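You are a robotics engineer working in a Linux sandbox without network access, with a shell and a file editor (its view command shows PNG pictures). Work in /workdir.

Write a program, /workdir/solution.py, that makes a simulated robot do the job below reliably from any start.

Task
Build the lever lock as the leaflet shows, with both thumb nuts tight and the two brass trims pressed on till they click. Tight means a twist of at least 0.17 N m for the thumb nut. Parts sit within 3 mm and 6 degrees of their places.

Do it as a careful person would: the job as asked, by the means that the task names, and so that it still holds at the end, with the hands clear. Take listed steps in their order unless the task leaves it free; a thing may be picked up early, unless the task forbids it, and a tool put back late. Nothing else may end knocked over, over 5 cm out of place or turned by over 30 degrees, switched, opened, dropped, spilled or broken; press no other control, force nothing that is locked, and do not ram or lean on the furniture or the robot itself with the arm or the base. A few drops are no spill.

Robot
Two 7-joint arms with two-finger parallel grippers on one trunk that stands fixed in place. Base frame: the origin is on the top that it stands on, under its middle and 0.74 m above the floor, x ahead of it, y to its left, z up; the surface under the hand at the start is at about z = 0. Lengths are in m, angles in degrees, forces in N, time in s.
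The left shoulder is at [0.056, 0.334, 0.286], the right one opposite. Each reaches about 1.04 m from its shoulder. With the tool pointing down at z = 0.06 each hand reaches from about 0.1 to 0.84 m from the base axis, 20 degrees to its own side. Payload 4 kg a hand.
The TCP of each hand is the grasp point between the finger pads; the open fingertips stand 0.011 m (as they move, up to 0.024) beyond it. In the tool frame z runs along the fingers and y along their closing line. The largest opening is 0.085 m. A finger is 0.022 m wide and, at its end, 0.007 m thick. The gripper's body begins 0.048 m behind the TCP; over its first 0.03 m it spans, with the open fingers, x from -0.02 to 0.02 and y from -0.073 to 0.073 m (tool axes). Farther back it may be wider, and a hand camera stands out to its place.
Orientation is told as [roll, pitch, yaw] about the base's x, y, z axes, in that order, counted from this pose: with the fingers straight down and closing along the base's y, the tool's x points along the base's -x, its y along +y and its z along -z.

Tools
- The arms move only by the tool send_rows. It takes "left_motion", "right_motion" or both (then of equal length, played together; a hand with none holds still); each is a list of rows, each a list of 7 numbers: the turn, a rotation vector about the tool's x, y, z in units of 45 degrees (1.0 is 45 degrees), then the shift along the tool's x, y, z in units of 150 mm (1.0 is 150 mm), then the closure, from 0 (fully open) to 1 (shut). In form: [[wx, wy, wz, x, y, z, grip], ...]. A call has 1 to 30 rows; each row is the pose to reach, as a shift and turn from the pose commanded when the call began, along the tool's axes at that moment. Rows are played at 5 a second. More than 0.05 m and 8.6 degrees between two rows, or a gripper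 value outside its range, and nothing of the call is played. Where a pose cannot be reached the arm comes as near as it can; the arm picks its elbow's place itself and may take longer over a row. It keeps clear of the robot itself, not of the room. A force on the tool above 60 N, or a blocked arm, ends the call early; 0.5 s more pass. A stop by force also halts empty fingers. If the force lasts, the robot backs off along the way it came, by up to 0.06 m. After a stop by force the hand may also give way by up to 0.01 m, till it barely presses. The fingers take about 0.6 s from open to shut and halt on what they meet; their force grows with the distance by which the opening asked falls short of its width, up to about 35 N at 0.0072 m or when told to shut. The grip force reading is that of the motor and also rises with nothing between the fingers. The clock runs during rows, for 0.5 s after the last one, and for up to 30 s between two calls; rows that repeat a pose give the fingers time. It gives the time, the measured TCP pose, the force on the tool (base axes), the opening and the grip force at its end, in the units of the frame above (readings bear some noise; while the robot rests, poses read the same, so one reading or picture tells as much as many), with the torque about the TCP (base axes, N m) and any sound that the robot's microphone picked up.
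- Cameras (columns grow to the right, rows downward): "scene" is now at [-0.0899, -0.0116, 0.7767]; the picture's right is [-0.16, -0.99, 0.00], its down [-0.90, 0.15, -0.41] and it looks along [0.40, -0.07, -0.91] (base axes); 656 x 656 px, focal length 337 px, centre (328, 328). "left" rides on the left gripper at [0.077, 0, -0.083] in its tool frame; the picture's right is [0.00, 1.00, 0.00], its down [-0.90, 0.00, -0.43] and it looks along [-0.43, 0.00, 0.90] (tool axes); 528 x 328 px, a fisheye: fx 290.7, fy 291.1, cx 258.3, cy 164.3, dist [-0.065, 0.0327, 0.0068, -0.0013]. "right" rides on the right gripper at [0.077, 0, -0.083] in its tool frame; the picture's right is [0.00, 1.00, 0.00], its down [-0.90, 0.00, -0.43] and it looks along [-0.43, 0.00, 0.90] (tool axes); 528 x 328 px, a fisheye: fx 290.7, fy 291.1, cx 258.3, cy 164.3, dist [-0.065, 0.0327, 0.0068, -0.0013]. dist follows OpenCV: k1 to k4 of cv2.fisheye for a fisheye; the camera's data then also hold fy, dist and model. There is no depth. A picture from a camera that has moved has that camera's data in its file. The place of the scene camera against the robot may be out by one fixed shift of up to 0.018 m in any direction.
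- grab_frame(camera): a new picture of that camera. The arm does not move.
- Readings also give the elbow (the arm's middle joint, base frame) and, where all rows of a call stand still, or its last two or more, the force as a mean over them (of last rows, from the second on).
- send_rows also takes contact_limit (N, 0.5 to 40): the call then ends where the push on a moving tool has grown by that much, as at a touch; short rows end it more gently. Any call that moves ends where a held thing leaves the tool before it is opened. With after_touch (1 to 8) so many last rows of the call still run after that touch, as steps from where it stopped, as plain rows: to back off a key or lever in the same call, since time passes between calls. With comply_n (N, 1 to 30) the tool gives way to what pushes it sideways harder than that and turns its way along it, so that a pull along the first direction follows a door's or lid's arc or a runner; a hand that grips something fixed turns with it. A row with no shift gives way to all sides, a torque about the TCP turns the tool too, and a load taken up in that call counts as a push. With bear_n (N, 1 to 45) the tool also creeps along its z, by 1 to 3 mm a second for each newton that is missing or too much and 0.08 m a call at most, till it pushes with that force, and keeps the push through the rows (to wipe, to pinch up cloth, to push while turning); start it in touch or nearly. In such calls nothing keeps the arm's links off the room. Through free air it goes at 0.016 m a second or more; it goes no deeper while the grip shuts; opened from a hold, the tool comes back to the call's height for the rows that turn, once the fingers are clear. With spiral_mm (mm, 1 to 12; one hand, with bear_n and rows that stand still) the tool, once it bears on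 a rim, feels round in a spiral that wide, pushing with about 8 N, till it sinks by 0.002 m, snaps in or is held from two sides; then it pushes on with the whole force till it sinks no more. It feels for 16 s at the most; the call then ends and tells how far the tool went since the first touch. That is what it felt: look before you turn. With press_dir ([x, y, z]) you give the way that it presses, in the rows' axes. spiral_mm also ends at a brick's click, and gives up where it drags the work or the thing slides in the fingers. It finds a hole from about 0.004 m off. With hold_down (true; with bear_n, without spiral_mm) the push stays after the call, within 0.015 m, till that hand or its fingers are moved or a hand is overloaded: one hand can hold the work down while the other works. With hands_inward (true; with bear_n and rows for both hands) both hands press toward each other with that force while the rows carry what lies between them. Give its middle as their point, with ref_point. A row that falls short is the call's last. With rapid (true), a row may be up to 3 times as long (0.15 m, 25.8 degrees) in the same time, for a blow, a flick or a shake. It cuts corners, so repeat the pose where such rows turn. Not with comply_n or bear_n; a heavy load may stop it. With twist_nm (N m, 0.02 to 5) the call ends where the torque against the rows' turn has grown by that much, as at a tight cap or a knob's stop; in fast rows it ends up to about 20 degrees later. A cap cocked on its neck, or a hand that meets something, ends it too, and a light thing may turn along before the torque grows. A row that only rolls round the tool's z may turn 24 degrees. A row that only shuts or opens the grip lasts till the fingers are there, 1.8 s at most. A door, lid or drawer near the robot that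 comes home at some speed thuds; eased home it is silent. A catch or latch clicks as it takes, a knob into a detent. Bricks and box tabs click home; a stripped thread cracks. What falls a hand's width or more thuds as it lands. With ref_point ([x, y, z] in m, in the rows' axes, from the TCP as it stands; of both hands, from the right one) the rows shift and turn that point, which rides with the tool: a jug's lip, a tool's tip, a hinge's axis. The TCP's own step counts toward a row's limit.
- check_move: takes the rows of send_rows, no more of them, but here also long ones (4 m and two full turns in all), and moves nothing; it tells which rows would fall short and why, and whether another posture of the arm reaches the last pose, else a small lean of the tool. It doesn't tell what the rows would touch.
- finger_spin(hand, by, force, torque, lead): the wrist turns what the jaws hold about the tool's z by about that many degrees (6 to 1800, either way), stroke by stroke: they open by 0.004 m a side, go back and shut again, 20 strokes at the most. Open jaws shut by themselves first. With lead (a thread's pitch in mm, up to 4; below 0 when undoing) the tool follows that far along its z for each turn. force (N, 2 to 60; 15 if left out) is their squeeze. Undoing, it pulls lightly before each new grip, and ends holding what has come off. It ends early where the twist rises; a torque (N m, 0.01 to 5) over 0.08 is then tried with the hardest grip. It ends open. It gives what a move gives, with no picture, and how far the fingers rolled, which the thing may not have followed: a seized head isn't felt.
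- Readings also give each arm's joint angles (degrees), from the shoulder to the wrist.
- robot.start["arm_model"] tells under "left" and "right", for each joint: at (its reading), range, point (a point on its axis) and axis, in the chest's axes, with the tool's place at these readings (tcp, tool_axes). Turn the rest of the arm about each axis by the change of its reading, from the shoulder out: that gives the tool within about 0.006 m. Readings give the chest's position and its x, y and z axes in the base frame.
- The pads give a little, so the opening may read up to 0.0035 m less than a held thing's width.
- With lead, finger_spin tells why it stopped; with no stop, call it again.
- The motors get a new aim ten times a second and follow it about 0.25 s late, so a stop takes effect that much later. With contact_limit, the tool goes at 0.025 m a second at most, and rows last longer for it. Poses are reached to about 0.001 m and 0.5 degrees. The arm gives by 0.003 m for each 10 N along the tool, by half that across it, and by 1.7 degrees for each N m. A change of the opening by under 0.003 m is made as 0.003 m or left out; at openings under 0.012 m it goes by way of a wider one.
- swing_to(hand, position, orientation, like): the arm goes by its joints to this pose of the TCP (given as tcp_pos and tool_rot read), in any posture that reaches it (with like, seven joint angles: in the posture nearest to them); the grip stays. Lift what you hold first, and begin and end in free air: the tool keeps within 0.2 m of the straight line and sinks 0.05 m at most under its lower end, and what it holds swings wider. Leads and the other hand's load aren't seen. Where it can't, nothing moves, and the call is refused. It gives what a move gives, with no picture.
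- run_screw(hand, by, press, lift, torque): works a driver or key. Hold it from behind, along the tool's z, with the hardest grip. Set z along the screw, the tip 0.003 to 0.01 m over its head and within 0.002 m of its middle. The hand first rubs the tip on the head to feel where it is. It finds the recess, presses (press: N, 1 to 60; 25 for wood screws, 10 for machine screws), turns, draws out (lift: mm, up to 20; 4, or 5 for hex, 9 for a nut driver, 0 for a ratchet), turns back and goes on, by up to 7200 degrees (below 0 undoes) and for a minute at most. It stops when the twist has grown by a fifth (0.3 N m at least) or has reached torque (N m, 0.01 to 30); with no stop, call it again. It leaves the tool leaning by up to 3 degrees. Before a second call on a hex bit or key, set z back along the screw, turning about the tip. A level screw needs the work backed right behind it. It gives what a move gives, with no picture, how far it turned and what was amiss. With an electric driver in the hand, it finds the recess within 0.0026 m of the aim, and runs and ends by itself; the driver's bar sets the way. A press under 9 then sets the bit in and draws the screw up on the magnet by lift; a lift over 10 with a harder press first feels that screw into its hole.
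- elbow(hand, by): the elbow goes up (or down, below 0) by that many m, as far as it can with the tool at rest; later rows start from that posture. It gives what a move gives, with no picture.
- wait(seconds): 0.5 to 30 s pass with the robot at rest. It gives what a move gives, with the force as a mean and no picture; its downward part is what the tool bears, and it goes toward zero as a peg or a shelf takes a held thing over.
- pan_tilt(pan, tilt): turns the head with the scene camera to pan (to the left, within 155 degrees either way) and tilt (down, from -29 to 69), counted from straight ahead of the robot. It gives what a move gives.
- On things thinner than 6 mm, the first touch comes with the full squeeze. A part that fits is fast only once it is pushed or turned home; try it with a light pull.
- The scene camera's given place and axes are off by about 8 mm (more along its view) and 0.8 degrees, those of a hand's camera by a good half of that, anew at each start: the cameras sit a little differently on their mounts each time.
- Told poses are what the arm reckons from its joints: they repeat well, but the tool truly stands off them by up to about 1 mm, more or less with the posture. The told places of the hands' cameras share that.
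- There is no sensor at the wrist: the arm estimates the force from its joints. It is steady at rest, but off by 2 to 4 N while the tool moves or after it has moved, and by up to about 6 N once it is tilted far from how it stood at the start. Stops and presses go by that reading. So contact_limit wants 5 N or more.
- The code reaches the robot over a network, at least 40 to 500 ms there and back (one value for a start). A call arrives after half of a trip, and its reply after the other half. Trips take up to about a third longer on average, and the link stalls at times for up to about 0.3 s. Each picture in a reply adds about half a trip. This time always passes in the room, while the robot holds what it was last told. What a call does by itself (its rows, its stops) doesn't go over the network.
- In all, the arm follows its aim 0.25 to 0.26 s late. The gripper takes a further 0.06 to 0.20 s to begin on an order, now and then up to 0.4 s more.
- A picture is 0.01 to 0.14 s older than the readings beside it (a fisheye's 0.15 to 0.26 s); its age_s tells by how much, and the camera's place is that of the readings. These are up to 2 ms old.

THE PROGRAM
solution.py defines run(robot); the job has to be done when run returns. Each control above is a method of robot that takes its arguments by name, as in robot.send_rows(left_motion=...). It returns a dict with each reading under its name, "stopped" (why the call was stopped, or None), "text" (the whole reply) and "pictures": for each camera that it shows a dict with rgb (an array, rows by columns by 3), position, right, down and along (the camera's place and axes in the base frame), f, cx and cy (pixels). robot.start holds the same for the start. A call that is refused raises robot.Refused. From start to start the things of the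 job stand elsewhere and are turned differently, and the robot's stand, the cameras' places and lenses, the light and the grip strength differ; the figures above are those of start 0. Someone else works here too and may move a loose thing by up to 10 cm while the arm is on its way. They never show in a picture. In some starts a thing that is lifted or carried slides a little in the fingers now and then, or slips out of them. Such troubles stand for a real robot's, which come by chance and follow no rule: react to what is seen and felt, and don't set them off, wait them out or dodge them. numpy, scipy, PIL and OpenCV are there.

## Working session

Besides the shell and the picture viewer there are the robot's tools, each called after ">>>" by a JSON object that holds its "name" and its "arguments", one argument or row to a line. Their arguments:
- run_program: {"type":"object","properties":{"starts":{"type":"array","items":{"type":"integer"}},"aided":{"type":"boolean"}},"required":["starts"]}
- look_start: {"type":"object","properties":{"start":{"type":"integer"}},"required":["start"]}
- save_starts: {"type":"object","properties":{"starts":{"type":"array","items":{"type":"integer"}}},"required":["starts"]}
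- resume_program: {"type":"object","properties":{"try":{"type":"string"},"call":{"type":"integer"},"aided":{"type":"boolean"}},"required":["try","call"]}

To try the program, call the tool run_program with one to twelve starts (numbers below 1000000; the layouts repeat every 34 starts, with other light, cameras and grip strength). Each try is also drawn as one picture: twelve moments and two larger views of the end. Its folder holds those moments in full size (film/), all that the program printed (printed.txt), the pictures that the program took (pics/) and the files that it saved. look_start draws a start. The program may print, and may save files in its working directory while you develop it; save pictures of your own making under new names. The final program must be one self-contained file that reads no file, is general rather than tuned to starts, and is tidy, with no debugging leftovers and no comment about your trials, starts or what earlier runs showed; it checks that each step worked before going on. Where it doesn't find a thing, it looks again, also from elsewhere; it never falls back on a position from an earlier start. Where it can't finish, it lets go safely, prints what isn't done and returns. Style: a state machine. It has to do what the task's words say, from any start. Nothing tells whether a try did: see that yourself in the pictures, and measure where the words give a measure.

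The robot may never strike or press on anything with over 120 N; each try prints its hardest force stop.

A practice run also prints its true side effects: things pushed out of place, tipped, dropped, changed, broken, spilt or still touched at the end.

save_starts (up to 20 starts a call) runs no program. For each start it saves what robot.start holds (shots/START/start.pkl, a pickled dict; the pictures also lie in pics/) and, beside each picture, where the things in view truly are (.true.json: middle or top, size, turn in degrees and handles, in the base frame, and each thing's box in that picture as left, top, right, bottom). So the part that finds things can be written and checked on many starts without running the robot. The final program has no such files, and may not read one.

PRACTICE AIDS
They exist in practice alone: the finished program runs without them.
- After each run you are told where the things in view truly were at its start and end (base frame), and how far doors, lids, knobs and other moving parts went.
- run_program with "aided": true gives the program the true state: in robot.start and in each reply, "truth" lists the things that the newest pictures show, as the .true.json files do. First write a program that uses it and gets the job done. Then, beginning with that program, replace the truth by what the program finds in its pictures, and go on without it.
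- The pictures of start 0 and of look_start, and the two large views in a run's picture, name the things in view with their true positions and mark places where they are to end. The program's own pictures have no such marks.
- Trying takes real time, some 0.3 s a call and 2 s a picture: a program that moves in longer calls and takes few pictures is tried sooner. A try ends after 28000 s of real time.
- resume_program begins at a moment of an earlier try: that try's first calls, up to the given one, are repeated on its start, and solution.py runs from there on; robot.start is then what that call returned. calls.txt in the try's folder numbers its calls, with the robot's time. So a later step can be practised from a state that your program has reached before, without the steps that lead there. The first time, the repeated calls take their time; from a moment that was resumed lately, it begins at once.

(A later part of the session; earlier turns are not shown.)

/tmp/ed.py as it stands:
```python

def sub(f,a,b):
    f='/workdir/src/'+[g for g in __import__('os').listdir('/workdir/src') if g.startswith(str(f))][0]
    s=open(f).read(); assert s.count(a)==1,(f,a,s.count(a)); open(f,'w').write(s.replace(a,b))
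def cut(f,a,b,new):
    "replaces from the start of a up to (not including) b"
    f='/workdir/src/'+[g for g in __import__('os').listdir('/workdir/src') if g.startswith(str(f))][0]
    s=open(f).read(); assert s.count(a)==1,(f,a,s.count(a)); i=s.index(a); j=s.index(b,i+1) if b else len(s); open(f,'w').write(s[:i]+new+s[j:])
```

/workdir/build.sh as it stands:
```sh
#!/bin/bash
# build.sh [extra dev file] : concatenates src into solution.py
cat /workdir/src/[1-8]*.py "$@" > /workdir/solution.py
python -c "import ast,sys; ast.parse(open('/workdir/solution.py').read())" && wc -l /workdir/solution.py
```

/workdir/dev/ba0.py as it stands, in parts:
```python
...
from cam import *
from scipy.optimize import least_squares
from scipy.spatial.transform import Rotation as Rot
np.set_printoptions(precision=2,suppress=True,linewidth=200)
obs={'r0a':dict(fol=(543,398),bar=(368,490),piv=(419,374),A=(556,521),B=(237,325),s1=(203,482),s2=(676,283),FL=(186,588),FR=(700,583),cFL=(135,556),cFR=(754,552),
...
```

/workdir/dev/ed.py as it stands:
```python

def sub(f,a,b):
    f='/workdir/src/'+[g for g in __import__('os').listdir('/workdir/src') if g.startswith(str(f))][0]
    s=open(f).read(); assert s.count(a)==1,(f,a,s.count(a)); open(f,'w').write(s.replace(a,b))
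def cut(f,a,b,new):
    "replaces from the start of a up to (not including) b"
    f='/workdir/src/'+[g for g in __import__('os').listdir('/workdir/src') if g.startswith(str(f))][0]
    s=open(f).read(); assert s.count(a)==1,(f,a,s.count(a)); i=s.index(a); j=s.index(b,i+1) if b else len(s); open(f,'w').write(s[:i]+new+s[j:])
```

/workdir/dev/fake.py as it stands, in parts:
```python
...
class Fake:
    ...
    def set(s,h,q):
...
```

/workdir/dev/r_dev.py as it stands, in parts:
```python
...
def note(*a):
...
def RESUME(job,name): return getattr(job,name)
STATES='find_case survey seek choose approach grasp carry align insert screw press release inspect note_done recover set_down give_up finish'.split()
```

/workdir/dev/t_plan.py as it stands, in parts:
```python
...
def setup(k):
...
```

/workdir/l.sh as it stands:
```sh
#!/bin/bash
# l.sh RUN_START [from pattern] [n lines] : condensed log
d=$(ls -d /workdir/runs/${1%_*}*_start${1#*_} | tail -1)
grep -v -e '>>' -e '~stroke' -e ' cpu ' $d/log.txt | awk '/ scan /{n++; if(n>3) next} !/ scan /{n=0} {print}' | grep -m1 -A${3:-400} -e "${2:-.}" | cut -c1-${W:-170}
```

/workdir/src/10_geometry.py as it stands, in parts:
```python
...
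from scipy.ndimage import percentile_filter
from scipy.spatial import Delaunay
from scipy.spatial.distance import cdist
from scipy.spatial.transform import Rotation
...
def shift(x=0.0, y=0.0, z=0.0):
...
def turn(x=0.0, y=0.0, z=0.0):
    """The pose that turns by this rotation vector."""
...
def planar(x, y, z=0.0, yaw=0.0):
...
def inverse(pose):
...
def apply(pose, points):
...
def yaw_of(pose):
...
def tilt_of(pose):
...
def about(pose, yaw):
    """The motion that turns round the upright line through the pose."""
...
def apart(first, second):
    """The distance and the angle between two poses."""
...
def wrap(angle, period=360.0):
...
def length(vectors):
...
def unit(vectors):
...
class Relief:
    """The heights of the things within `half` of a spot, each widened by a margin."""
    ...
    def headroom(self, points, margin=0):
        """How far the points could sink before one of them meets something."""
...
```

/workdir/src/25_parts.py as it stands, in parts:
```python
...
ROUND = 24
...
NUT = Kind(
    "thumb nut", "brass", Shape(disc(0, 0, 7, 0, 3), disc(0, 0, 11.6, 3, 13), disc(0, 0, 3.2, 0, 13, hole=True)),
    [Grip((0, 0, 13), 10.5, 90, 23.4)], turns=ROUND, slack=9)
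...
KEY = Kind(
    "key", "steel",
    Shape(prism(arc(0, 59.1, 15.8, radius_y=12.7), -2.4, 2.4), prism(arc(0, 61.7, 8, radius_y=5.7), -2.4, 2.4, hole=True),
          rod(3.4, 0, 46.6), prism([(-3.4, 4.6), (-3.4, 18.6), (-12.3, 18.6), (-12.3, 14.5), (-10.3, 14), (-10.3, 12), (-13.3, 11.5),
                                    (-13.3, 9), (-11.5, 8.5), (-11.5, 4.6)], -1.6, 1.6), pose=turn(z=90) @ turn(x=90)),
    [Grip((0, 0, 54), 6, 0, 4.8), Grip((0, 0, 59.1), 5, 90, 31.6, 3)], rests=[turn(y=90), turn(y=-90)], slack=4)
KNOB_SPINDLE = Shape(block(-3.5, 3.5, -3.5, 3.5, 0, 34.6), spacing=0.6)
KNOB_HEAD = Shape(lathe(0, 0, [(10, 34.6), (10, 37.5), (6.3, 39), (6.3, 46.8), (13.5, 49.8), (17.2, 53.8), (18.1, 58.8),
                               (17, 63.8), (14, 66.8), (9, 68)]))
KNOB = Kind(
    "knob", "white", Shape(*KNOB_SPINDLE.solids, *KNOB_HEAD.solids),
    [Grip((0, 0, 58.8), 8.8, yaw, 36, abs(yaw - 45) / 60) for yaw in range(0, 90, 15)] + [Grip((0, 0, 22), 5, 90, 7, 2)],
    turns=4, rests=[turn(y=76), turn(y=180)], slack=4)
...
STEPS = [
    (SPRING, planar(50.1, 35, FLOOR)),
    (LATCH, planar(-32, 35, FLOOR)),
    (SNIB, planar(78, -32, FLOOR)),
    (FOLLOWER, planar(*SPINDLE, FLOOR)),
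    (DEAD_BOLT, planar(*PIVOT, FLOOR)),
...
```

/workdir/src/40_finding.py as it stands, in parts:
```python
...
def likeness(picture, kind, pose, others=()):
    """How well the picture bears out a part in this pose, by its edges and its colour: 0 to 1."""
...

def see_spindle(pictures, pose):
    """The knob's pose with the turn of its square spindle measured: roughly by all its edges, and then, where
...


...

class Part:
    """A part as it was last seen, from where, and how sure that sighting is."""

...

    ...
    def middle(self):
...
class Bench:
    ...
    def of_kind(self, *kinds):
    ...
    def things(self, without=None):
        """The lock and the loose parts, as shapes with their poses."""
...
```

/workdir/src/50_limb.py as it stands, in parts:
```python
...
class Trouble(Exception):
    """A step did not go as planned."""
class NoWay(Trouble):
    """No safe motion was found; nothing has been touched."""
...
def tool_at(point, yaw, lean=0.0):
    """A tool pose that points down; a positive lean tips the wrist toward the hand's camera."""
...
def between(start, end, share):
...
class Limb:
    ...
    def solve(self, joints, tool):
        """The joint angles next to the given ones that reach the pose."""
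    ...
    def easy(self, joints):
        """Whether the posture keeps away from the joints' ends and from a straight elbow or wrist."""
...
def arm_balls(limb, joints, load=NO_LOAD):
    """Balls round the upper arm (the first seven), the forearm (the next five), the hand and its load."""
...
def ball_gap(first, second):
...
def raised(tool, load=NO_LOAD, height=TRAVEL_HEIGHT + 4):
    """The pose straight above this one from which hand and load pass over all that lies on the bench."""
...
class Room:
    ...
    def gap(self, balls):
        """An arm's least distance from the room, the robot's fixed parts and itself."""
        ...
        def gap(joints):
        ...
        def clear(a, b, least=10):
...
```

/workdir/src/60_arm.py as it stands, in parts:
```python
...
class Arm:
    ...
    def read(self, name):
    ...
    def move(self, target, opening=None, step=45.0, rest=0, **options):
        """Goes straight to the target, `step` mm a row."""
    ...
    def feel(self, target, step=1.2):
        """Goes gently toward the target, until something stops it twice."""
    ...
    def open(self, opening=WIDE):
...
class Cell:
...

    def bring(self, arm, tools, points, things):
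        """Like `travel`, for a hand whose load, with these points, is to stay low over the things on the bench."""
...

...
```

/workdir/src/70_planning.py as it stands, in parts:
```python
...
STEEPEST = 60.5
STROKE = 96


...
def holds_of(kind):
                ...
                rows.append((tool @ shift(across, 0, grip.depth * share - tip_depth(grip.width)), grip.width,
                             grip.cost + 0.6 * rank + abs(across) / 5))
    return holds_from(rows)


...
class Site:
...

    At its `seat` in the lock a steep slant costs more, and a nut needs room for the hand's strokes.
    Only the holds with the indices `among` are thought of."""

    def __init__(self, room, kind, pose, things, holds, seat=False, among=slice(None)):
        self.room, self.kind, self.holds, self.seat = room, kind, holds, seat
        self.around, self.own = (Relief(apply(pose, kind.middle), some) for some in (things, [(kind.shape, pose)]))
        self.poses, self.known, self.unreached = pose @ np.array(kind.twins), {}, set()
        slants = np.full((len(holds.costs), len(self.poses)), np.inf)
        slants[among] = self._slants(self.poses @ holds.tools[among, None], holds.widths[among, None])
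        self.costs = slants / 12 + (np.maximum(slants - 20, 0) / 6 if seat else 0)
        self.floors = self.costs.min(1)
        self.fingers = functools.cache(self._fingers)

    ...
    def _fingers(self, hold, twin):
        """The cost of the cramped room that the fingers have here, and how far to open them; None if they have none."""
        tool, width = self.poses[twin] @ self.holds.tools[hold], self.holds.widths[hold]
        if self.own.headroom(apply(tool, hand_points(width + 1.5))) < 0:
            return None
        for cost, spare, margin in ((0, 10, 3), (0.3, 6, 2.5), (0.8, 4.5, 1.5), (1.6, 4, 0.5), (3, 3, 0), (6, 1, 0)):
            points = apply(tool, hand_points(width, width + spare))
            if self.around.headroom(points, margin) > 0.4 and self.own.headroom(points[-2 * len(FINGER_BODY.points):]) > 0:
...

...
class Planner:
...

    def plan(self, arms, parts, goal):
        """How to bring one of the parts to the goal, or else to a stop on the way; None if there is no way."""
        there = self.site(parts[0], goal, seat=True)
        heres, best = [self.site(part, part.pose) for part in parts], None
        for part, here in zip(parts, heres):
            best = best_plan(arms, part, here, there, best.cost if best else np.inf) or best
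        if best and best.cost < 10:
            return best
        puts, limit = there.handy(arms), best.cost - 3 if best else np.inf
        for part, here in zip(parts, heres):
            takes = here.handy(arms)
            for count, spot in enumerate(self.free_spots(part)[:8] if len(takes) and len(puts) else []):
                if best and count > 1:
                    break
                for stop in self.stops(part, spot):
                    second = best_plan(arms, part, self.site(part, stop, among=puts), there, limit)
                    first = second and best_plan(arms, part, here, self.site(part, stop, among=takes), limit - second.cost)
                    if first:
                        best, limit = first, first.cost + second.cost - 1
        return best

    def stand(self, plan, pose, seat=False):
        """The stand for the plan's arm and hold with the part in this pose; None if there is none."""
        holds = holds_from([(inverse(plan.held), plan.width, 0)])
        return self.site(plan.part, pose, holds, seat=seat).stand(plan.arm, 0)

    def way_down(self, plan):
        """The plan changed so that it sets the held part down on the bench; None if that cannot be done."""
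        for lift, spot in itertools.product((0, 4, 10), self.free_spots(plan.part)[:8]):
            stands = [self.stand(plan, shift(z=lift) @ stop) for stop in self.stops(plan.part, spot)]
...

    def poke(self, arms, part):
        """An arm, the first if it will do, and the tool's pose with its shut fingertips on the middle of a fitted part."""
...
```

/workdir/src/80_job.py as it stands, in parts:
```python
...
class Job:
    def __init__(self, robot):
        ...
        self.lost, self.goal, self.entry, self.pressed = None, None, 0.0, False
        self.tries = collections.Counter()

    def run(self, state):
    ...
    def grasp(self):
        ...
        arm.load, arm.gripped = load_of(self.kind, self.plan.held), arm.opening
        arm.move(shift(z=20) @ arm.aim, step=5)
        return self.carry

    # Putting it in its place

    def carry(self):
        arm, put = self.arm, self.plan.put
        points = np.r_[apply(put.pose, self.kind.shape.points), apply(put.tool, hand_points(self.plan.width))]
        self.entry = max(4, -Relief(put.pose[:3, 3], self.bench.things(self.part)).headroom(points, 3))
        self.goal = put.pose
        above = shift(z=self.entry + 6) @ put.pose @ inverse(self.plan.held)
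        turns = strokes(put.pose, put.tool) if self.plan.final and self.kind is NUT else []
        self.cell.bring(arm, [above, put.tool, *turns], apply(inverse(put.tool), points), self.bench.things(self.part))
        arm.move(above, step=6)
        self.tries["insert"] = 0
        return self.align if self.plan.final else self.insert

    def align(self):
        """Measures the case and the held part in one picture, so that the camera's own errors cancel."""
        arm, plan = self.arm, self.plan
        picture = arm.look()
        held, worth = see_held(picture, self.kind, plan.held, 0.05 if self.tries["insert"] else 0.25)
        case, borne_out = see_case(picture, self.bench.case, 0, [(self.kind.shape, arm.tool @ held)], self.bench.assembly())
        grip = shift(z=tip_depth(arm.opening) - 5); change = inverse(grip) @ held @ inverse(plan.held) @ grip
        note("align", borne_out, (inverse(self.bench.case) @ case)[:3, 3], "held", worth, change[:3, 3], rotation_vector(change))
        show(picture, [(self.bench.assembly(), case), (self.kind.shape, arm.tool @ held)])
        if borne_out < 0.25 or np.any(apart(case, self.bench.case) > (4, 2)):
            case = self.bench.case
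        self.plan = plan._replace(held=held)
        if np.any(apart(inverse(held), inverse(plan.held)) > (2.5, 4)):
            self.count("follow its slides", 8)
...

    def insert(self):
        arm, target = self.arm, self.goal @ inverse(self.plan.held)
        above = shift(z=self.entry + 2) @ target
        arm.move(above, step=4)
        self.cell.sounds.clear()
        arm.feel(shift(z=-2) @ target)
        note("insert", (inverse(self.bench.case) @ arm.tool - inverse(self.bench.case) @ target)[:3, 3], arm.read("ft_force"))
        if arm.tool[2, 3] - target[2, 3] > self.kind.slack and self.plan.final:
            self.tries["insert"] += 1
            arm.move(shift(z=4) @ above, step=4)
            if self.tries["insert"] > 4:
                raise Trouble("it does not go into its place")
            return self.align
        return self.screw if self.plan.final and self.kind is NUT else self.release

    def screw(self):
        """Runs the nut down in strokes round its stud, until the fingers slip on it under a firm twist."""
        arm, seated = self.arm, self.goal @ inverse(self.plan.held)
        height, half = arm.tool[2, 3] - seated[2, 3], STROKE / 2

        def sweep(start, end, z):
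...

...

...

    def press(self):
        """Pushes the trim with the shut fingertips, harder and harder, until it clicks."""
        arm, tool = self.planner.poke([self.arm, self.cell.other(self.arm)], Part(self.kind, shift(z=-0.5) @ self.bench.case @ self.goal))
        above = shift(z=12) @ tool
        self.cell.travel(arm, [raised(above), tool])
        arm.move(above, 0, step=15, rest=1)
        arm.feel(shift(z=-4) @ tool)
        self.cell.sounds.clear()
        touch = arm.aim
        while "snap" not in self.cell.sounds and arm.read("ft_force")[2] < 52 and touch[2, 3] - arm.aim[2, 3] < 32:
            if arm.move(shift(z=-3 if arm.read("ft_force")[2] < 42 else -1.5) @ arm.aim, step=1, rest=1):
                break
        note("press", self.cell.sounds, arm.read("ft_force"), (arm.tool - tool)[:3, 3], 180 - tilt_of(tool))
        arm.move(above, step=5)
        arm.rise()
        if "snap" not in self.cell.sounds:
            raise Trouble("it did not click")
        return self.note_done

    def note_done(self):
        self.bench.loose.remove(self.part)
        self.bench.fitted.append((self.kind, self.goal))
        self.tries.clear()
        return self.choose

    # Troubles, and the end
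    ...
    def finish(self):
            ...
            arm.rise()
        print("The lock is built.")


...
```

View /workdir/v/a.png

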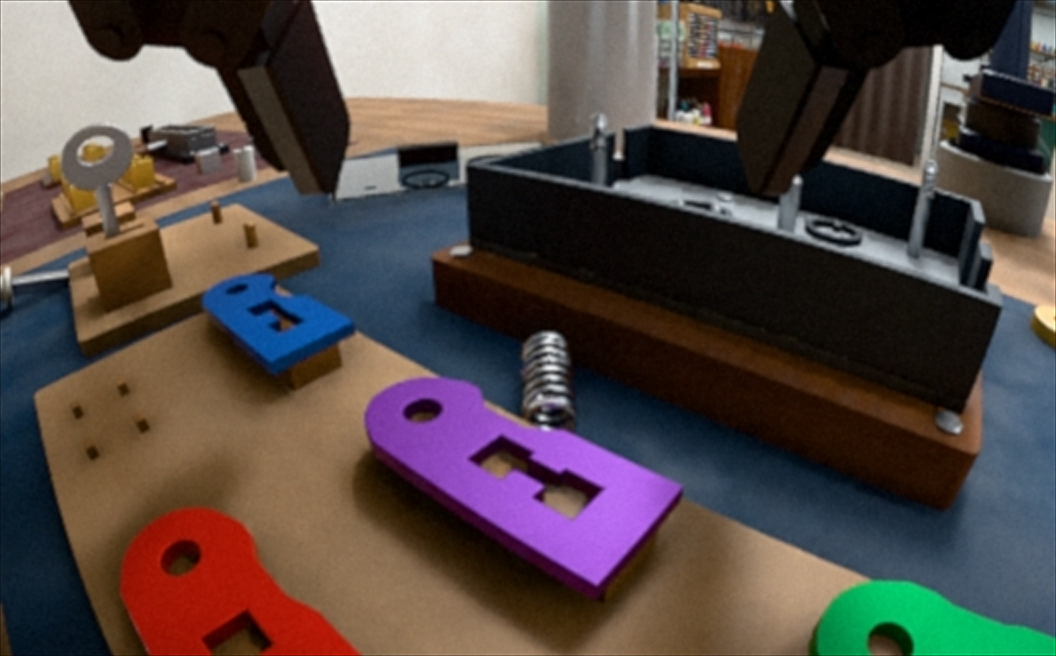

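```bash
cd /workdir; cat > dev/e1.py <<'E'
exec(open('/workdir/dev/ed.py').read())
sub(10,"from scipy.spatial import Delaunay\n","from scipy.optimize import least_squares\nfrom scipy.spatial import Delaunay\n")
cut(40,"def see_spindle(","class Part:",'''def see_spindle(picture, pose):
    """How far the knob is turned from this pose, by the outline of its square spindle's tip; and a weight for that."""
    near, head = (cv2.dilate(picture.silhouette(shape, pose), None, iterations=margin)
                  for shape, margin in ((KNOB_SPINDLE, 4), (KNOB_HEAD, 2)))
    pixels, colours = np.argwhere(near > head)[:, ::-1], picture.image[near > head]
    if not picture.shows(apply(pose, [(0, 0, 0), (0, 0, 3)]), [(KNOB_HEAD, pose)]).all():
        return 0.0, 0.0

    def misfit(values):
        square = apply(pose @ turn(z=values[0]), KNOB_SPINDLE.solids[0][0][0])
        square = np.roll(square, 1 - np.argmin(length(square - picture.eye)), 0)[:3]
        outline = picture.project(np.r_[square[:1] + 10 * pose[:3, 2], square, square[2:] + 10 * pose[:3, 2]]) + values[1:3]
        normals = unit(np.diff(outline, axis=0))[:, ::-1] * (-1, 1)
        outside = (pixels @ normals.T - np.sum(outline[1:] * normals, 1)).max(1)
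        terms = np.c_[np.ones(len(pixels)), pixels - outline[2], np.tanh(values[3] - outside)]
        return (colours - terms @ np.linalg.lstsq(terms, colours, rcond=None)[0]).ravel()

    best = min((least_squares(misfit, [yaw, 0, 0, 0], x_scale=[5, 1, 1, 1], loss="soft_l1", f_scale=2, max_nfev=15)
                for yaw in (-30, 0, 30)), key=lambda result: result.cost)
    doubt = np.abs(best.fun).mean() / np.abs(colours - np.median(colours, 0)).mean()
    return wrap(best.x[0], 90), min(1.5, (0.23 * unit(picture.eye - pose[:3, 3]) @ pose[:3, 2] / doubt) ** 2)


def see_held(picture, kind, held, trust):
    """The pose, in the tool's axes, of a part that was last known to be held in the given one; and how well it fits.

    A pose to which it may have slid must fit better by `trust`. The key shows too little of itself to tell."""
    grip, before = picture.tool @ shift(z=tip_depth(picture.opening) - 5), picture.tool @ held
    guesses = [before] if kind is KEY else [before, *slides(picture, kind.shape, before, grip)]
    fits = [fit([picture], kind.shape, guess, [1, 0.4, 0.7, 0.5, 1, 2], grip) for guess in guesses]
    worths = [likeness(picture, kind, pose) + trust * (rank == 0) for rank, pose in enumerate(fits)]
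    note("held", np.array(worths))
    pose = fits[np.argmax(worths)]
    if kind is KNOB:
        pose = pose @ turn(z=yaw_of(inverse(pose) @ before))
    return inverse(picture.tool) @ pose, max(worths)


''')
# holds: the knob must stay in the camera's sight
sub(70,"grip.cost + 0.6 * rank + abs(across) / 5))","grip.cost + 0.6 * rank + abs(across) / 5 + 4 * (kind is KNOB and lean < -10)))")
sub(70,'''    Only the holds with the indices `among` are thought of."""

    def __init__(self, room, kind, pose, things, holds, seat=False, among=slice(None)):
        self.room, self.kind, self.holds, self.seat = room, kind, holds, seat
        self.around, self.own = (Relief(apply(pose, kind.middle), some) for some in (things, [(kind.shape, pose)]))
        self.poses, self.known, self.unreached = pose @ np.array(kind.twins), {}, set()
        slants = np.full((len(holds.costs), len(self.poses)), np.inf)
        slants[among] = self._slants(self.poses @ holds.tools[among, None], holds.widths[among, None])
        self.costs = slants / 12 + (np.maximum(slants - 20, 0) / 6 if seat else 0)
''','''    Only the holds with the indices `among` are thought of. In a tight spot the fingers may come down `askew`,
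    opened wider, and turn the part by that angle as they shut."""

    def __init__(self, room, kind, pose, things, holds, seat=False, among=slice(None), askew=0):
        self.room, self.kind, self.holds, self.seat = room, kind, holds, seat
        self.around, self.own = (Relief(apply(pose, kind.middle), some) for some in (things, [(kind.shape, pose)]))
        self.wider, pose = round(26 * np.tan(np.radians(abs(askew)))), about(pose @ shift(*kind.middle), askew) @ pose
        self.poses, self.known, self.unreached = pose @ np.array(kind.twins), {}, set()
        slants = np.full((len(holds.costs), len(self.poses)), np.inf)
        if not askew or self.around.headroom(apply(pose, 0.8 * kind.shape.points + 0.2 * kind.middle)) > 0:
            slants[among] = self._slants(self.poses @ holds.tools[among, None], holds.widths[among, None] + self.wider)
        self.costs = slants / 12 + (np.maximum(slants - 20, 0) / 6 if seat else 0) + np.sqrt(abs(askew)) / 2
''')
sub(70,'''        tool, width = self.poses[twin] @ self.holds.tools[hold], self.holds.widths[hold]
''','''        tool, width = self.poses[twin] @ self.holds.tools[hold], self.holds.widths[hold] + self.wider
''')
sub(70,"points = apply(tool, hand_points(width, width + spare))","points = apply(tool, hand_points(width - self.wider, width + spare))")
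cut(70,"        heres, best = [self.site(part, part.pose) for part in parts], None","            takes = here.handy(arms)",'''        heres, best = [], None
        for askew, part in itertools.product((0, 12, -12, 24, -24, 36, -36), parts):
            if not askew or not best or best.take.cost > 4:
                heres.append((part, self.site(part, part.pose, askew=askew)))
                best = best_plan(arms, *heres[-1], there, best.cost if best else np.inf) or best
        if best and best.cost < 10:
            return best
        puts, limit = there.handy(arms), best.cost - 3 if best else np.inf
        for part, here in heres[:len(parts)] if best else heres:
''')
cut(70,"    def poke(self, arms, part):",None,'''    def pokes(self, arms, part):
        """Arms and tool poses that have both fingertips on a fitted part, beside its hole; the best first."""
        top = *part.kind.middle[:2], part.kind.shape.high[2] + 1
        holds = holds_from([(tool_at(top, yaw, lean) @ shift(-11 * np.sign(lean), 0, -tip_depth(POKE)), POKE, 0)
                            for yaw in range(0, 360 // part.kind.turns, 30) for lean in LEANS[:11]])
        site = Site(self.bench.room, part.kind, part.pose, self.bench.things(), holds)
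        options = [(stand.cost + rank, arm, stand.tool) for rank, arm in enumerate(arms)
                   for hold in range(len(holds.costs)) if (stand := site.stand(arm, hold))]
        if not options:
            raise NoWay("no hand gets there to press")
        return [option[1:] for option in sorted(options, key=lambda option: option[0])]
''')
sub(70,"STROKE = 96\n","STROKE, POKE = 96, 13\n")
sub(80,'''        arm.move(shift(z=20) @ arm.aim, step=5)
        return self.carry
''','''        arm.move(shift(z=20) @ arm.aim, step=5)
        return self.gauge if self.kind is KNOB and self.plan.final else self.carry

    def gauge(self):
        """Measures how the knob's square spindle is turned, against several backgrounds until they agree."""
        arm, held, base = self.arm, self.plan.held, self.arm.aim
        fingers = apply(base, np.r_[apply(held, KNOB.shape.points), hand_points(self.plan.width)])
        lift = max(0, 10 - Relief(base[:3, 3], self.bench.things(self.part)).headroom(fingers, 45))
        votes = np.array([(0, 0.3)])
        for z, yaw in (0, 0), (lift + 15, 0), (lift + 15, 30), (lift + 15, -30), (lift + 40, -60), (lift + 40, 0), (lift + 40, 60):
            tool = about(base, yaw) @ shift(z=z) @ base
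            if yaw and not self.cell.passes(arm, tool):
                continue
            arm.move(tool, step=15)
            picture = arm.look()
            votes = np.r_[votes, [see_spindle(picture, fit([picture], KNOB_HEAD, arm.tool @ held, [1, 1, 1, 0.5, 0.5, 0]))]]
            offsets = wrap(votes[:, 0] - votes[:, :1], 90)
            support = votes[:, 1] * np.exp(-(offsets / 3.5) ** 2)
            best = support.sum(1).argmax()
            if support[best].sum() > 3.3:
                break
        held = held @ turn(z=votes[best, 0] + np.average(offsets[best], weights=support[best]))
        note("gauge", votes, yaw_of(inverse(self.plan.held) @ held))
        self.plan = self.plan._replace(held=held)
        put = self.planner.stand(self.plan, self.seat(self.bench.case), seat=True)
        if not put:
            return self.set_down
        self.plan = self.plan._replace(put=put)
        return self.carry
''')
cut(80,"    def insert(self):","    def screw(self):",'''    def insert(self):
        """Lowers the part by feel. Where it does not go in, it is measured anew, and then tried a little to each side."""
        arm, failures = self.arm, self.tries["insert"]
        aside = ((0, 0), (0, 0), (1.2, 0), (-1.2, 0), (0, 1), (0, -1), (2.4, 0), (-2.4, 0), (3.6, 0), (-3.6, 0))
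        self.goal = shift(*apply(turn(z=yaw_of(arm.aim @ DOWN)), [*aside[failures], 0])) @ self.goal
        target = self.goal @ inverse(self.plan.held)
        above = shift(z=self.entry + 2) @ target
        arm.move(above, step=4)
        self.cell.sounds.clear()
        arm.feel(shift(z=-2) @ target)
        note("insert", (inverse(self.bench.case) @ arm.tool - inverse(self.bench.case) @ target)[:3, 3], arm.read("ft_force"))
        if arm.tool[2, 3] - target[2, 3] > self.kind.slack and self.plan.final:
            self.tries["insert"] += 1
            arm.move(shift(z=4) @ above, step=4)
            if self.tries["insert"] == len(aside):
                raise Trouble("it does not go into its place")
            return self.align
        return self.screw if self.plan.final and self.kind is NUT else self.release

''')
cut(80,"    def press(self):","    def note_done(self):",'''    def press(self):
        """Pushes the trim with the fingertips, harder and harder, until it clicks."""
        pokes = self.planner.pokes([self.arm, self.cell.other(self.arm)], Part(self.kind, shift(z=-0.5) @ self.bench.case @ self.goal))
        arm, tool = next((poke for poke in pokes if all(apart(poke[1], old)[1] > 55 for old in self.poked)), pokes[0])
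        above = shift(z=12) @ tool
        self.cell.travel(arm, [raised(above), tool])
        arm.move(above, POKE, step=15, rest=1)
        arm.feel(shift(z=-4) @ tool)
        self.cell.sounds.clear()
        self.poked.append(tool)
        touch = arm.aim
        while "snap" not in self.cell.sounds and arm.read("ft_force")[2] < 54 and touch[2, 3] - arm.aim[2, 3] < 32:
            note("~push", touch[2, 3] - arm.aim[2, 3], arm.read("ft_force"), (arm.tool - tool)[:3, 3], arm.opening)
            if arm.move(shift(z=-3 if arm.read("ft_force")[2] < 42 else -1.2) @ arm.aim, step=1, rest=1):
                break
        note("press", self.cell.sounds, arm.read("ft_force"), (arm.tool - tool)[:3, 3], 180 - tilt_of(tool))
        arm.move(above, step=5)
        arm.rise()
        if "snap" not in self.cell.sounds:
            if len(self.poked) < 4:
                return self.press
            self.flaws.append(f"the {self.kind.name} did not click")
        return self.note_done

''')
sub(80,"        self.tries = collections.Counter()\n","        self.tries, self.poked, self.flaws = collections.Counter(), [], []\n")
sub(80,"        self.tries.clear()\n        return self.choose","        self.tries.clear()\n        self.poked.clear()\n        return self.choose")
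sub(80,'''        print("The lock is built.")''','''        print("Not done: " + ", ".join(self.flaws) if self.flaws else "The lock is built.")''')
sub(60,"    def bring(self, arm, tools, points, things):",'''    def passes(self, arm, tool):
        """Whether the arm can go straight to this pose from where it is, clear of the room and the other arm."""
        joints = arm.joints
        for share in np.linspace(0.2, 1, 5):
            joints = arm.limb.solve(joints, between(arm.aim, tool, share))
            balls = arm_balls(arm.limb, joints, arm.load)
            if not arm.limb.easy(joints) or min(self.room.gap(balls), ball_gap(balls, self.other(arm).balls) - 15) < 8:
                return False
        return True

    def bring(self, arm, tools, points, things):''')
E
python dev/e1.py; sed -i 's/grasp carry/grasp gauge carry/' dev/r_dev.py; sed -i "s/-e '~stroke'/-e ' ~'/" l.sh; cat dev/t_plan.py; cat dev/t_moves.py
```

```text
exec(open('/workdir/dev/tools.py').read())
KINDS={K.name:K for K in [s[0] for s in STEPS]+BOARDS}
class A: pass
def setup(k):
    d=pickle.load(open(f'/workdir/dev/bench/{k}.pkl','rb')); C=d['case']; b=Bench(C,room_of(k,C))
    b.loose=[Part(KINDS[n],T,w) for n,T,w,_ in d['loose']]
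    for K,T,t in true_poses(k):
        if K in (SPRING,BARREL,KEY) or (K is KNOB and t<5) or K in LEVERS:
            T=shift(z=-apply(T,K.shape.points)[:,2].min())@T if apply(T,K.shape.points)[:,2].min()<2 else T
            b.loose=[p for p in b.loose if p.kind is not K]+[Part(K,T)]
    s=pickle.load(open(f'/workdir/shots/{k}/start.pkl','rb')); c=A(); c.arms=[]
    for h in ('left','right'):
        a=A(); a.side=h; a.limb=Limb(s['arm_model'][h],np.array(s['chest position'])); c.arms.append(a)
    return c,b
if __name__=='__main__':
  for k in (list(map(int,sys.argv[1:])) if sys.argv[1] not in 'ab' else range('ab'.index(sys.argv[1]),34,2)):
    c,b=setup(k); P=Planner(b); out=[]; t0=time.time()
    for K,G in STEPS:
        parts=b.of_kind(K)
        if parts:
            p=parts[0]; txt=''; t1=time.time()
            for _ in range(3):
                pl=P.plan(c.arms,parts,b.case@shift(z=K.drop)@G)
                if pl is None: txt+='NONE'; break
                txt+='%s%.0f/%.0f'%(pl.arm.side[0],pl.cost,180-tilt_of(pl.put.tool))
                p=pl.part
                if pl.final: break
                txt+='>'; p.pose=pl.put.pose
            if time.time()-t1>8: txt+='(%.0fs)'%(time.time()-t1)
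            if 'NONE' in txt or 's' in txt or '>' in txt or pl.cost>5 or len(sys.argv)<3 and sys.argv[1] not in 'ab': out.append(K.name.replace(' lever','')+':'+txt)
            b.loose.remove(p)
        b.fitted.append((K,G))
    print(k,'%.0fs'%(time.time()-t0),*out,flush=True)
# blind offline run of all motions (fake robot, true poses)
exec(open('/workdir/dev/fake.py').read())
src=open('/workdir/dev/t_plan.py').read(); exec(src[src.index('KINDS='):src.index("if __name__")])
Arm.picture=lambda s,f: Picture(f,s.side,s.tool,s.opening)
class F(Fake):
    def grab_frame(s,camera): return s.r
_c=Cell.call
def call(self,name,**k):
    r=dict(getattr(self.robot,name)(**k)); r.setdefault('text',''); r['stopped']=None; self.reading=r; return r
Cell.call=call
LOG=[]
def note(*a): LOG.append(' '.join(map(str,a)))
def blind(k,rng,looks=True):
    _,b=setup(k); rob=F(k); cell=Cell(rob); cell.room=b.room; job=Job.__new__(Job); job.cell=cell; job.bench=b; job.planner=Planner(b)
    job.lookout=Lookout(cell); job.tries=collections.Counter(); job.lost=None; out=[]; t0=time.time(); hops=[]
    for K,G in STEPS:
        parts=b.of_kind(K)
        try:
          for _ in range(3 if parts else 0):
            LOG.clear(); st='look'
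            if looks:
                sp=b.spots(); c=sp[rng.integers(len(sp))]
                try: job.lookout.look(sp[length(sp-c)<130],rng.choice([130,190,240]),sight=400)
                except NoWay as e: out.append(f'look {apply(inverse(b.case),c).round()} {e}')
            job.choose(); pl=job.plan; arm=job.arm; st='approach'
            hover,op=job.hover(pl.take.tool,45,pl.take.opening)
            cell.travel(arm,[raised(hover),hover,pl.take.tool]); arm.move(pl.take.tool,step=25)
            arm.load=load_of(K,pl.held); arm.move(shift(z=20)@arm.aim); st='carry'; n=len(rob.log)
            job.carry(); hops.append(len(rob.log)-n)
            if 'high carry' in LOG: out.append(f'{K.name}: high')
            arm.move(pl.put.tool,step=25); arm.load=NO_LOAD; arm.move(shift(z=45)@arm.aim)
            pl.part.pose=pl.put.pose
            if pl.final: break
        except (Trouble,Stuck) as e:
            out.append(f'{K.name}: {st} {e}')
            for a in cell.arms: a.load=NO_LOAD
        if parts: b.loose.remove(job.part if job.part in b.loose else parts[0])
        b.fitted.append((K,G))
    print(k,'%.0fs'%(time.time()-t0),'hops',np.mean(hops).round(1),max(hops),'|',' | '.join(out),flush=True)
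if __name__=='__main__':
  for k in (list(map(int,sys.argv[1:])) if sys.argv[1] not in 'ab' else range('ab'.index(sys.argv[1]),34,2)):
    blind(k,np.random.default_rng(k))
```

```bash
cd /workdir; export OMP_NUM_THREADS=1; (python dev/t_plan.py a > v/pa.txt 2>&1 &) ; python dev/t_plan.py b > v/pb.txt 2>&1; sleep 20; sort -n v/pa.txt v/pb.txt | cut -c1-200
```

```text
Still running in the background as job /tmp/bash_jobs.1000/e19b5ff4f5e5 (pid 3724).
```

```bash
cd /workdir; sleep 100; sort -n v/pa.txt v/pb.txt | cut -c1-200
```

```text
0 37s spring:l11/0(9s) knob:r10/60>l1/0(19s)
1 19s spring:r12/0(8s)
2 51s spring:r11/0(10s) latch bolt:l7/20 follower:l7/15(14s) dead bolt:l8/15 red:r6/15 yellow:l10/28 green:l9/28 sleeve:l5/20 key barrel:l6/20 oval trim:l14/36 round trim:l5/15
3 18s spring:r15/10 key barrel:l8/10 oval trim:l7/10
4 12s spring:r9/0
5 78s spring:r7/0 dead bolt:l6/5 red:r6/20 yellow:l7/20 green:l7/20 purple:r5/15 thumb nut:l3/15(8s) thumb nut:r6/20(27s) oval trim:l0/0>r4/0 round trim:r9/10(22s)
6 18s spring:r7/0
7 22s spring:l13/15(10s) snib:l7/28 oval trim:l7/10
8 52s spring:l7/10>r8/0(31s) snib:r8/20 dead bolt:l5/5 red:r5/15 yellow:l7/20 green:l7/20 oval trim:l12/28
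9 94s spring:l8/0 knob:l13/48>r8/20(83s)
10 21s spring:l11/0(11s)
11 24s spring:r11/5(14s)
12 58s spring:l8/0 thumb nut:r0/0(24s) thumb nut:r5/15(23s)
13 58s spring:l10/0 latch bolt:l11/20(19s) snib:r8/15(19s) oval trim:r8/0
14 53s spring:l9/0 snib:r7/15 dead bolt:l6/5 red:r5/15 yellow:l7/20 green:l7/20 sleeve:r12/60>r0/0(10s) key barrel:l2/10>r2/0(14s) oval trim:l0/0>r4/0
15 60s spring:l8/0 latch bolt:r5/0 follower:r7/15(18s) dead bolt:r6/0 key barrel:l6/28>r2/0(16s) oval trim:r10/15
16 93s spring:r8/0>r9/0(29s) latch bolt:l7/20 snib:l9/28 dead bolt:l8/15 red:r7/20 yellow:l10/28 green:l9/28 purple:r5/10 sleeve:r5/10(13s) sleeve:r4/5(23s) key barrel:l6/20 oval trim:l2/5>r7/5 round 
17 41s spring:r11/5 key barrel:l2/5>l4/10(10s) oval trim:r5/5>r9/15(14s)
18 69s spring:l4/0>l7/0(26s) sleeve:l6/20(33s)
19 107s spring:l8/0 follower:l5/28>l2/5(76s) key barrel:l6/20 thumb nut:l7/28(18s) oval trim:l7/10
20 34s spring:l4/0>r7/0(27s)
21 27s spring:l8/0 dead bolt:l6/0 sleeve:l7/28(11s) oval trim:l9/20
22 38s spring:l12/20 latch bolt:l7/15 dead bolt:l8/15 red:r7/20 yellow:l10/28 green:l9/28 purple:r6/15 sleeve:r5/10(8s) key barrel:l6/20 oval trim:l3/10>r7/5 round trim:l5/15 key:r6/5
23 94s spring:r7/0 thumb nut:r0/0(49s) thumb nut:l9/20(34s)
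24 18s spring:l9/0
25 15s spring:l8/0
26 96s spring:l10/28>l10/15(82s) oval trim:l7/10
27 108s spring:r8/0 dead bolt:r9/15(12s) sleeve:l6/20(76s) round trim:r6/15(10s)
28 12s spring:l7/0
29 53s spring:l8/0 snib:l1/0>r1/0(23s) thumb nut:r6/15(16s) oval trim:l7/10
30 49s spring:r11/0(11s) latch bolt:r5/5 dead bolt:l6/5 key barrel:l6/28>r2/0(19s) oval trim:l9/20
```

```bash
cd /workdir; pkill -f t_plan.py; cat > dev/e1.py <<'E'
exec(open('/workdir/dev/ed.py').read())
cut(70,"    def plan(self, arms, parts, goal):","    def stand(self, plan, pose, seat=False):",'''    def plan(self, arms, parts, goal):
        """How to bring one of the parts to the goal, or else to a stop on the way; None if there is no way."""
        there = self.site(parts[0], goal, seat=True)
        best = self._cheapest(arms, [(part, self.site(part, part.pose)) for part in parts], there)
        if not best or best.take.opening < best.width + 3.5:
            skews = [(part, self.site(part, part.pose, askew=askew)) for askew in (12, -12, 24, -24, 36, -36)
                     for part in parts if part.kind.turns < ROUND or 10 < tilt_of(part.pose) < 170]
            best = self._cheapest(arms, skews, there, best)
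        return best

    def _cheapest(self, arms, heres, there, best=None):
        for part, here in heres:
            best = best_plan(arms, part, here, there, best.cost if best else np.inf) or best
        if best and (best.cost < 10 or len(heres) > 2):
            return best
        puts, limit = there.handy(arms), best.cost - 3 if best else np.inf
        for part, here in heres:
            takes = here.handy(arms)
            for count, spot in enumerate(self.free_spots(part)[:8] if len(takes) and len(puts) else []):
                if best and count > 2 - len(heres):
                    break
                for stop in self.stops(part, spot):
                    second = best_plan(arms, part, self.site(part, stop, among=puts), there, limit)
                    first = second and best_plan(arms, part, here, self.site(part, stop, among=takes), limit - second.cost)
                    if first:
                        best, limit = first, first.cost + second.cost - 1
        return best

''')
E
python dev/e1.py; cat > dev/tmp.py <<'E'
__name__='x'
exec(open('/workdir/dev/t_plan.py').read())
import cProfile,pstats
rng=np.random.default_rng(0)
for k in (0,1,3,22,26):
    c,b=setup(k); P=Planner(b); K,G=STEPS[0]; p=b.of_kind(K)[0]; T=p.pose
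    for n in range(5 if k==0 else 1):
        p.pose=T@planar(*rng.normal(0,1.5,2),0,rng.normal(0,3)) if n else T; t=time.time()
        pl=P.plan(c.arms,[p],b.case@shift(z=K.drop)@G)
        print(k,'%.0fs'%(time.time()-t),pl and (pl.arm.side,round(pl.cost,1),pl.final,round(pl.take.cost,1),pl.take.opening,pl.width,wrap(yaw_of(inverse(p.pose)@pl.take.pose),180),180-tilt_of(pl.take.tool)),flush=True)
E
OMP_NUM_THREADS=1 python dev/tmp.py
```

```text
0 10s ('left', np.float64(10.7), True, np.float64(3.1), np.float64(41.8), np.float64(12.8), -36.0, 0.0)
0 10s ('left', np.float64(10.7), True, np.float64(3.2), np.float64(41.8), np.float64(12.8), -36.0, 0.0)
0 10s ('right', np.float64(10.4), True, np.float64(3.1), np.float64(41.8), np.float64(12.8), -36.0, 0.0)
0 12s ('left', np.float64(10.4), True, np.float64(3.1), np.float64(41.8), np.float64(12.8), -36.0, 0.0)
0 12s ('left', np.float64(10.7), True, np.float64(3.1), np.float64(41.8), np.float64(12.8), -36.0, 0.0)
1 9s ('right', np.float64(11.6), True, np.float64(4.0), np.float64(36.3), np.float64(12.8), 36.0, 0.0)
3 6s ('left', np.float64(8.4), False, np.float64(3.3), np.float64(22.8), np.float64(12.8), 0.0, 36.0)
22 6s ('left', np.float64(12.3), True, np.float64(1.7), np.float64(22.8), np.float64(12.8), 0.0, 19.99999999999997)
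26 12s ('left', np.float64(9.9), False, np.float64(2.5), np.float64(42.0), np.float64(32.0), 0.0, 28.0)
```

```bash
cd /workdir; ./build.sh dev/r_dev.py; python -m pyflakes solution.py 2>/dev/null | head
```

```text
2457 /workdir/solution.py
```

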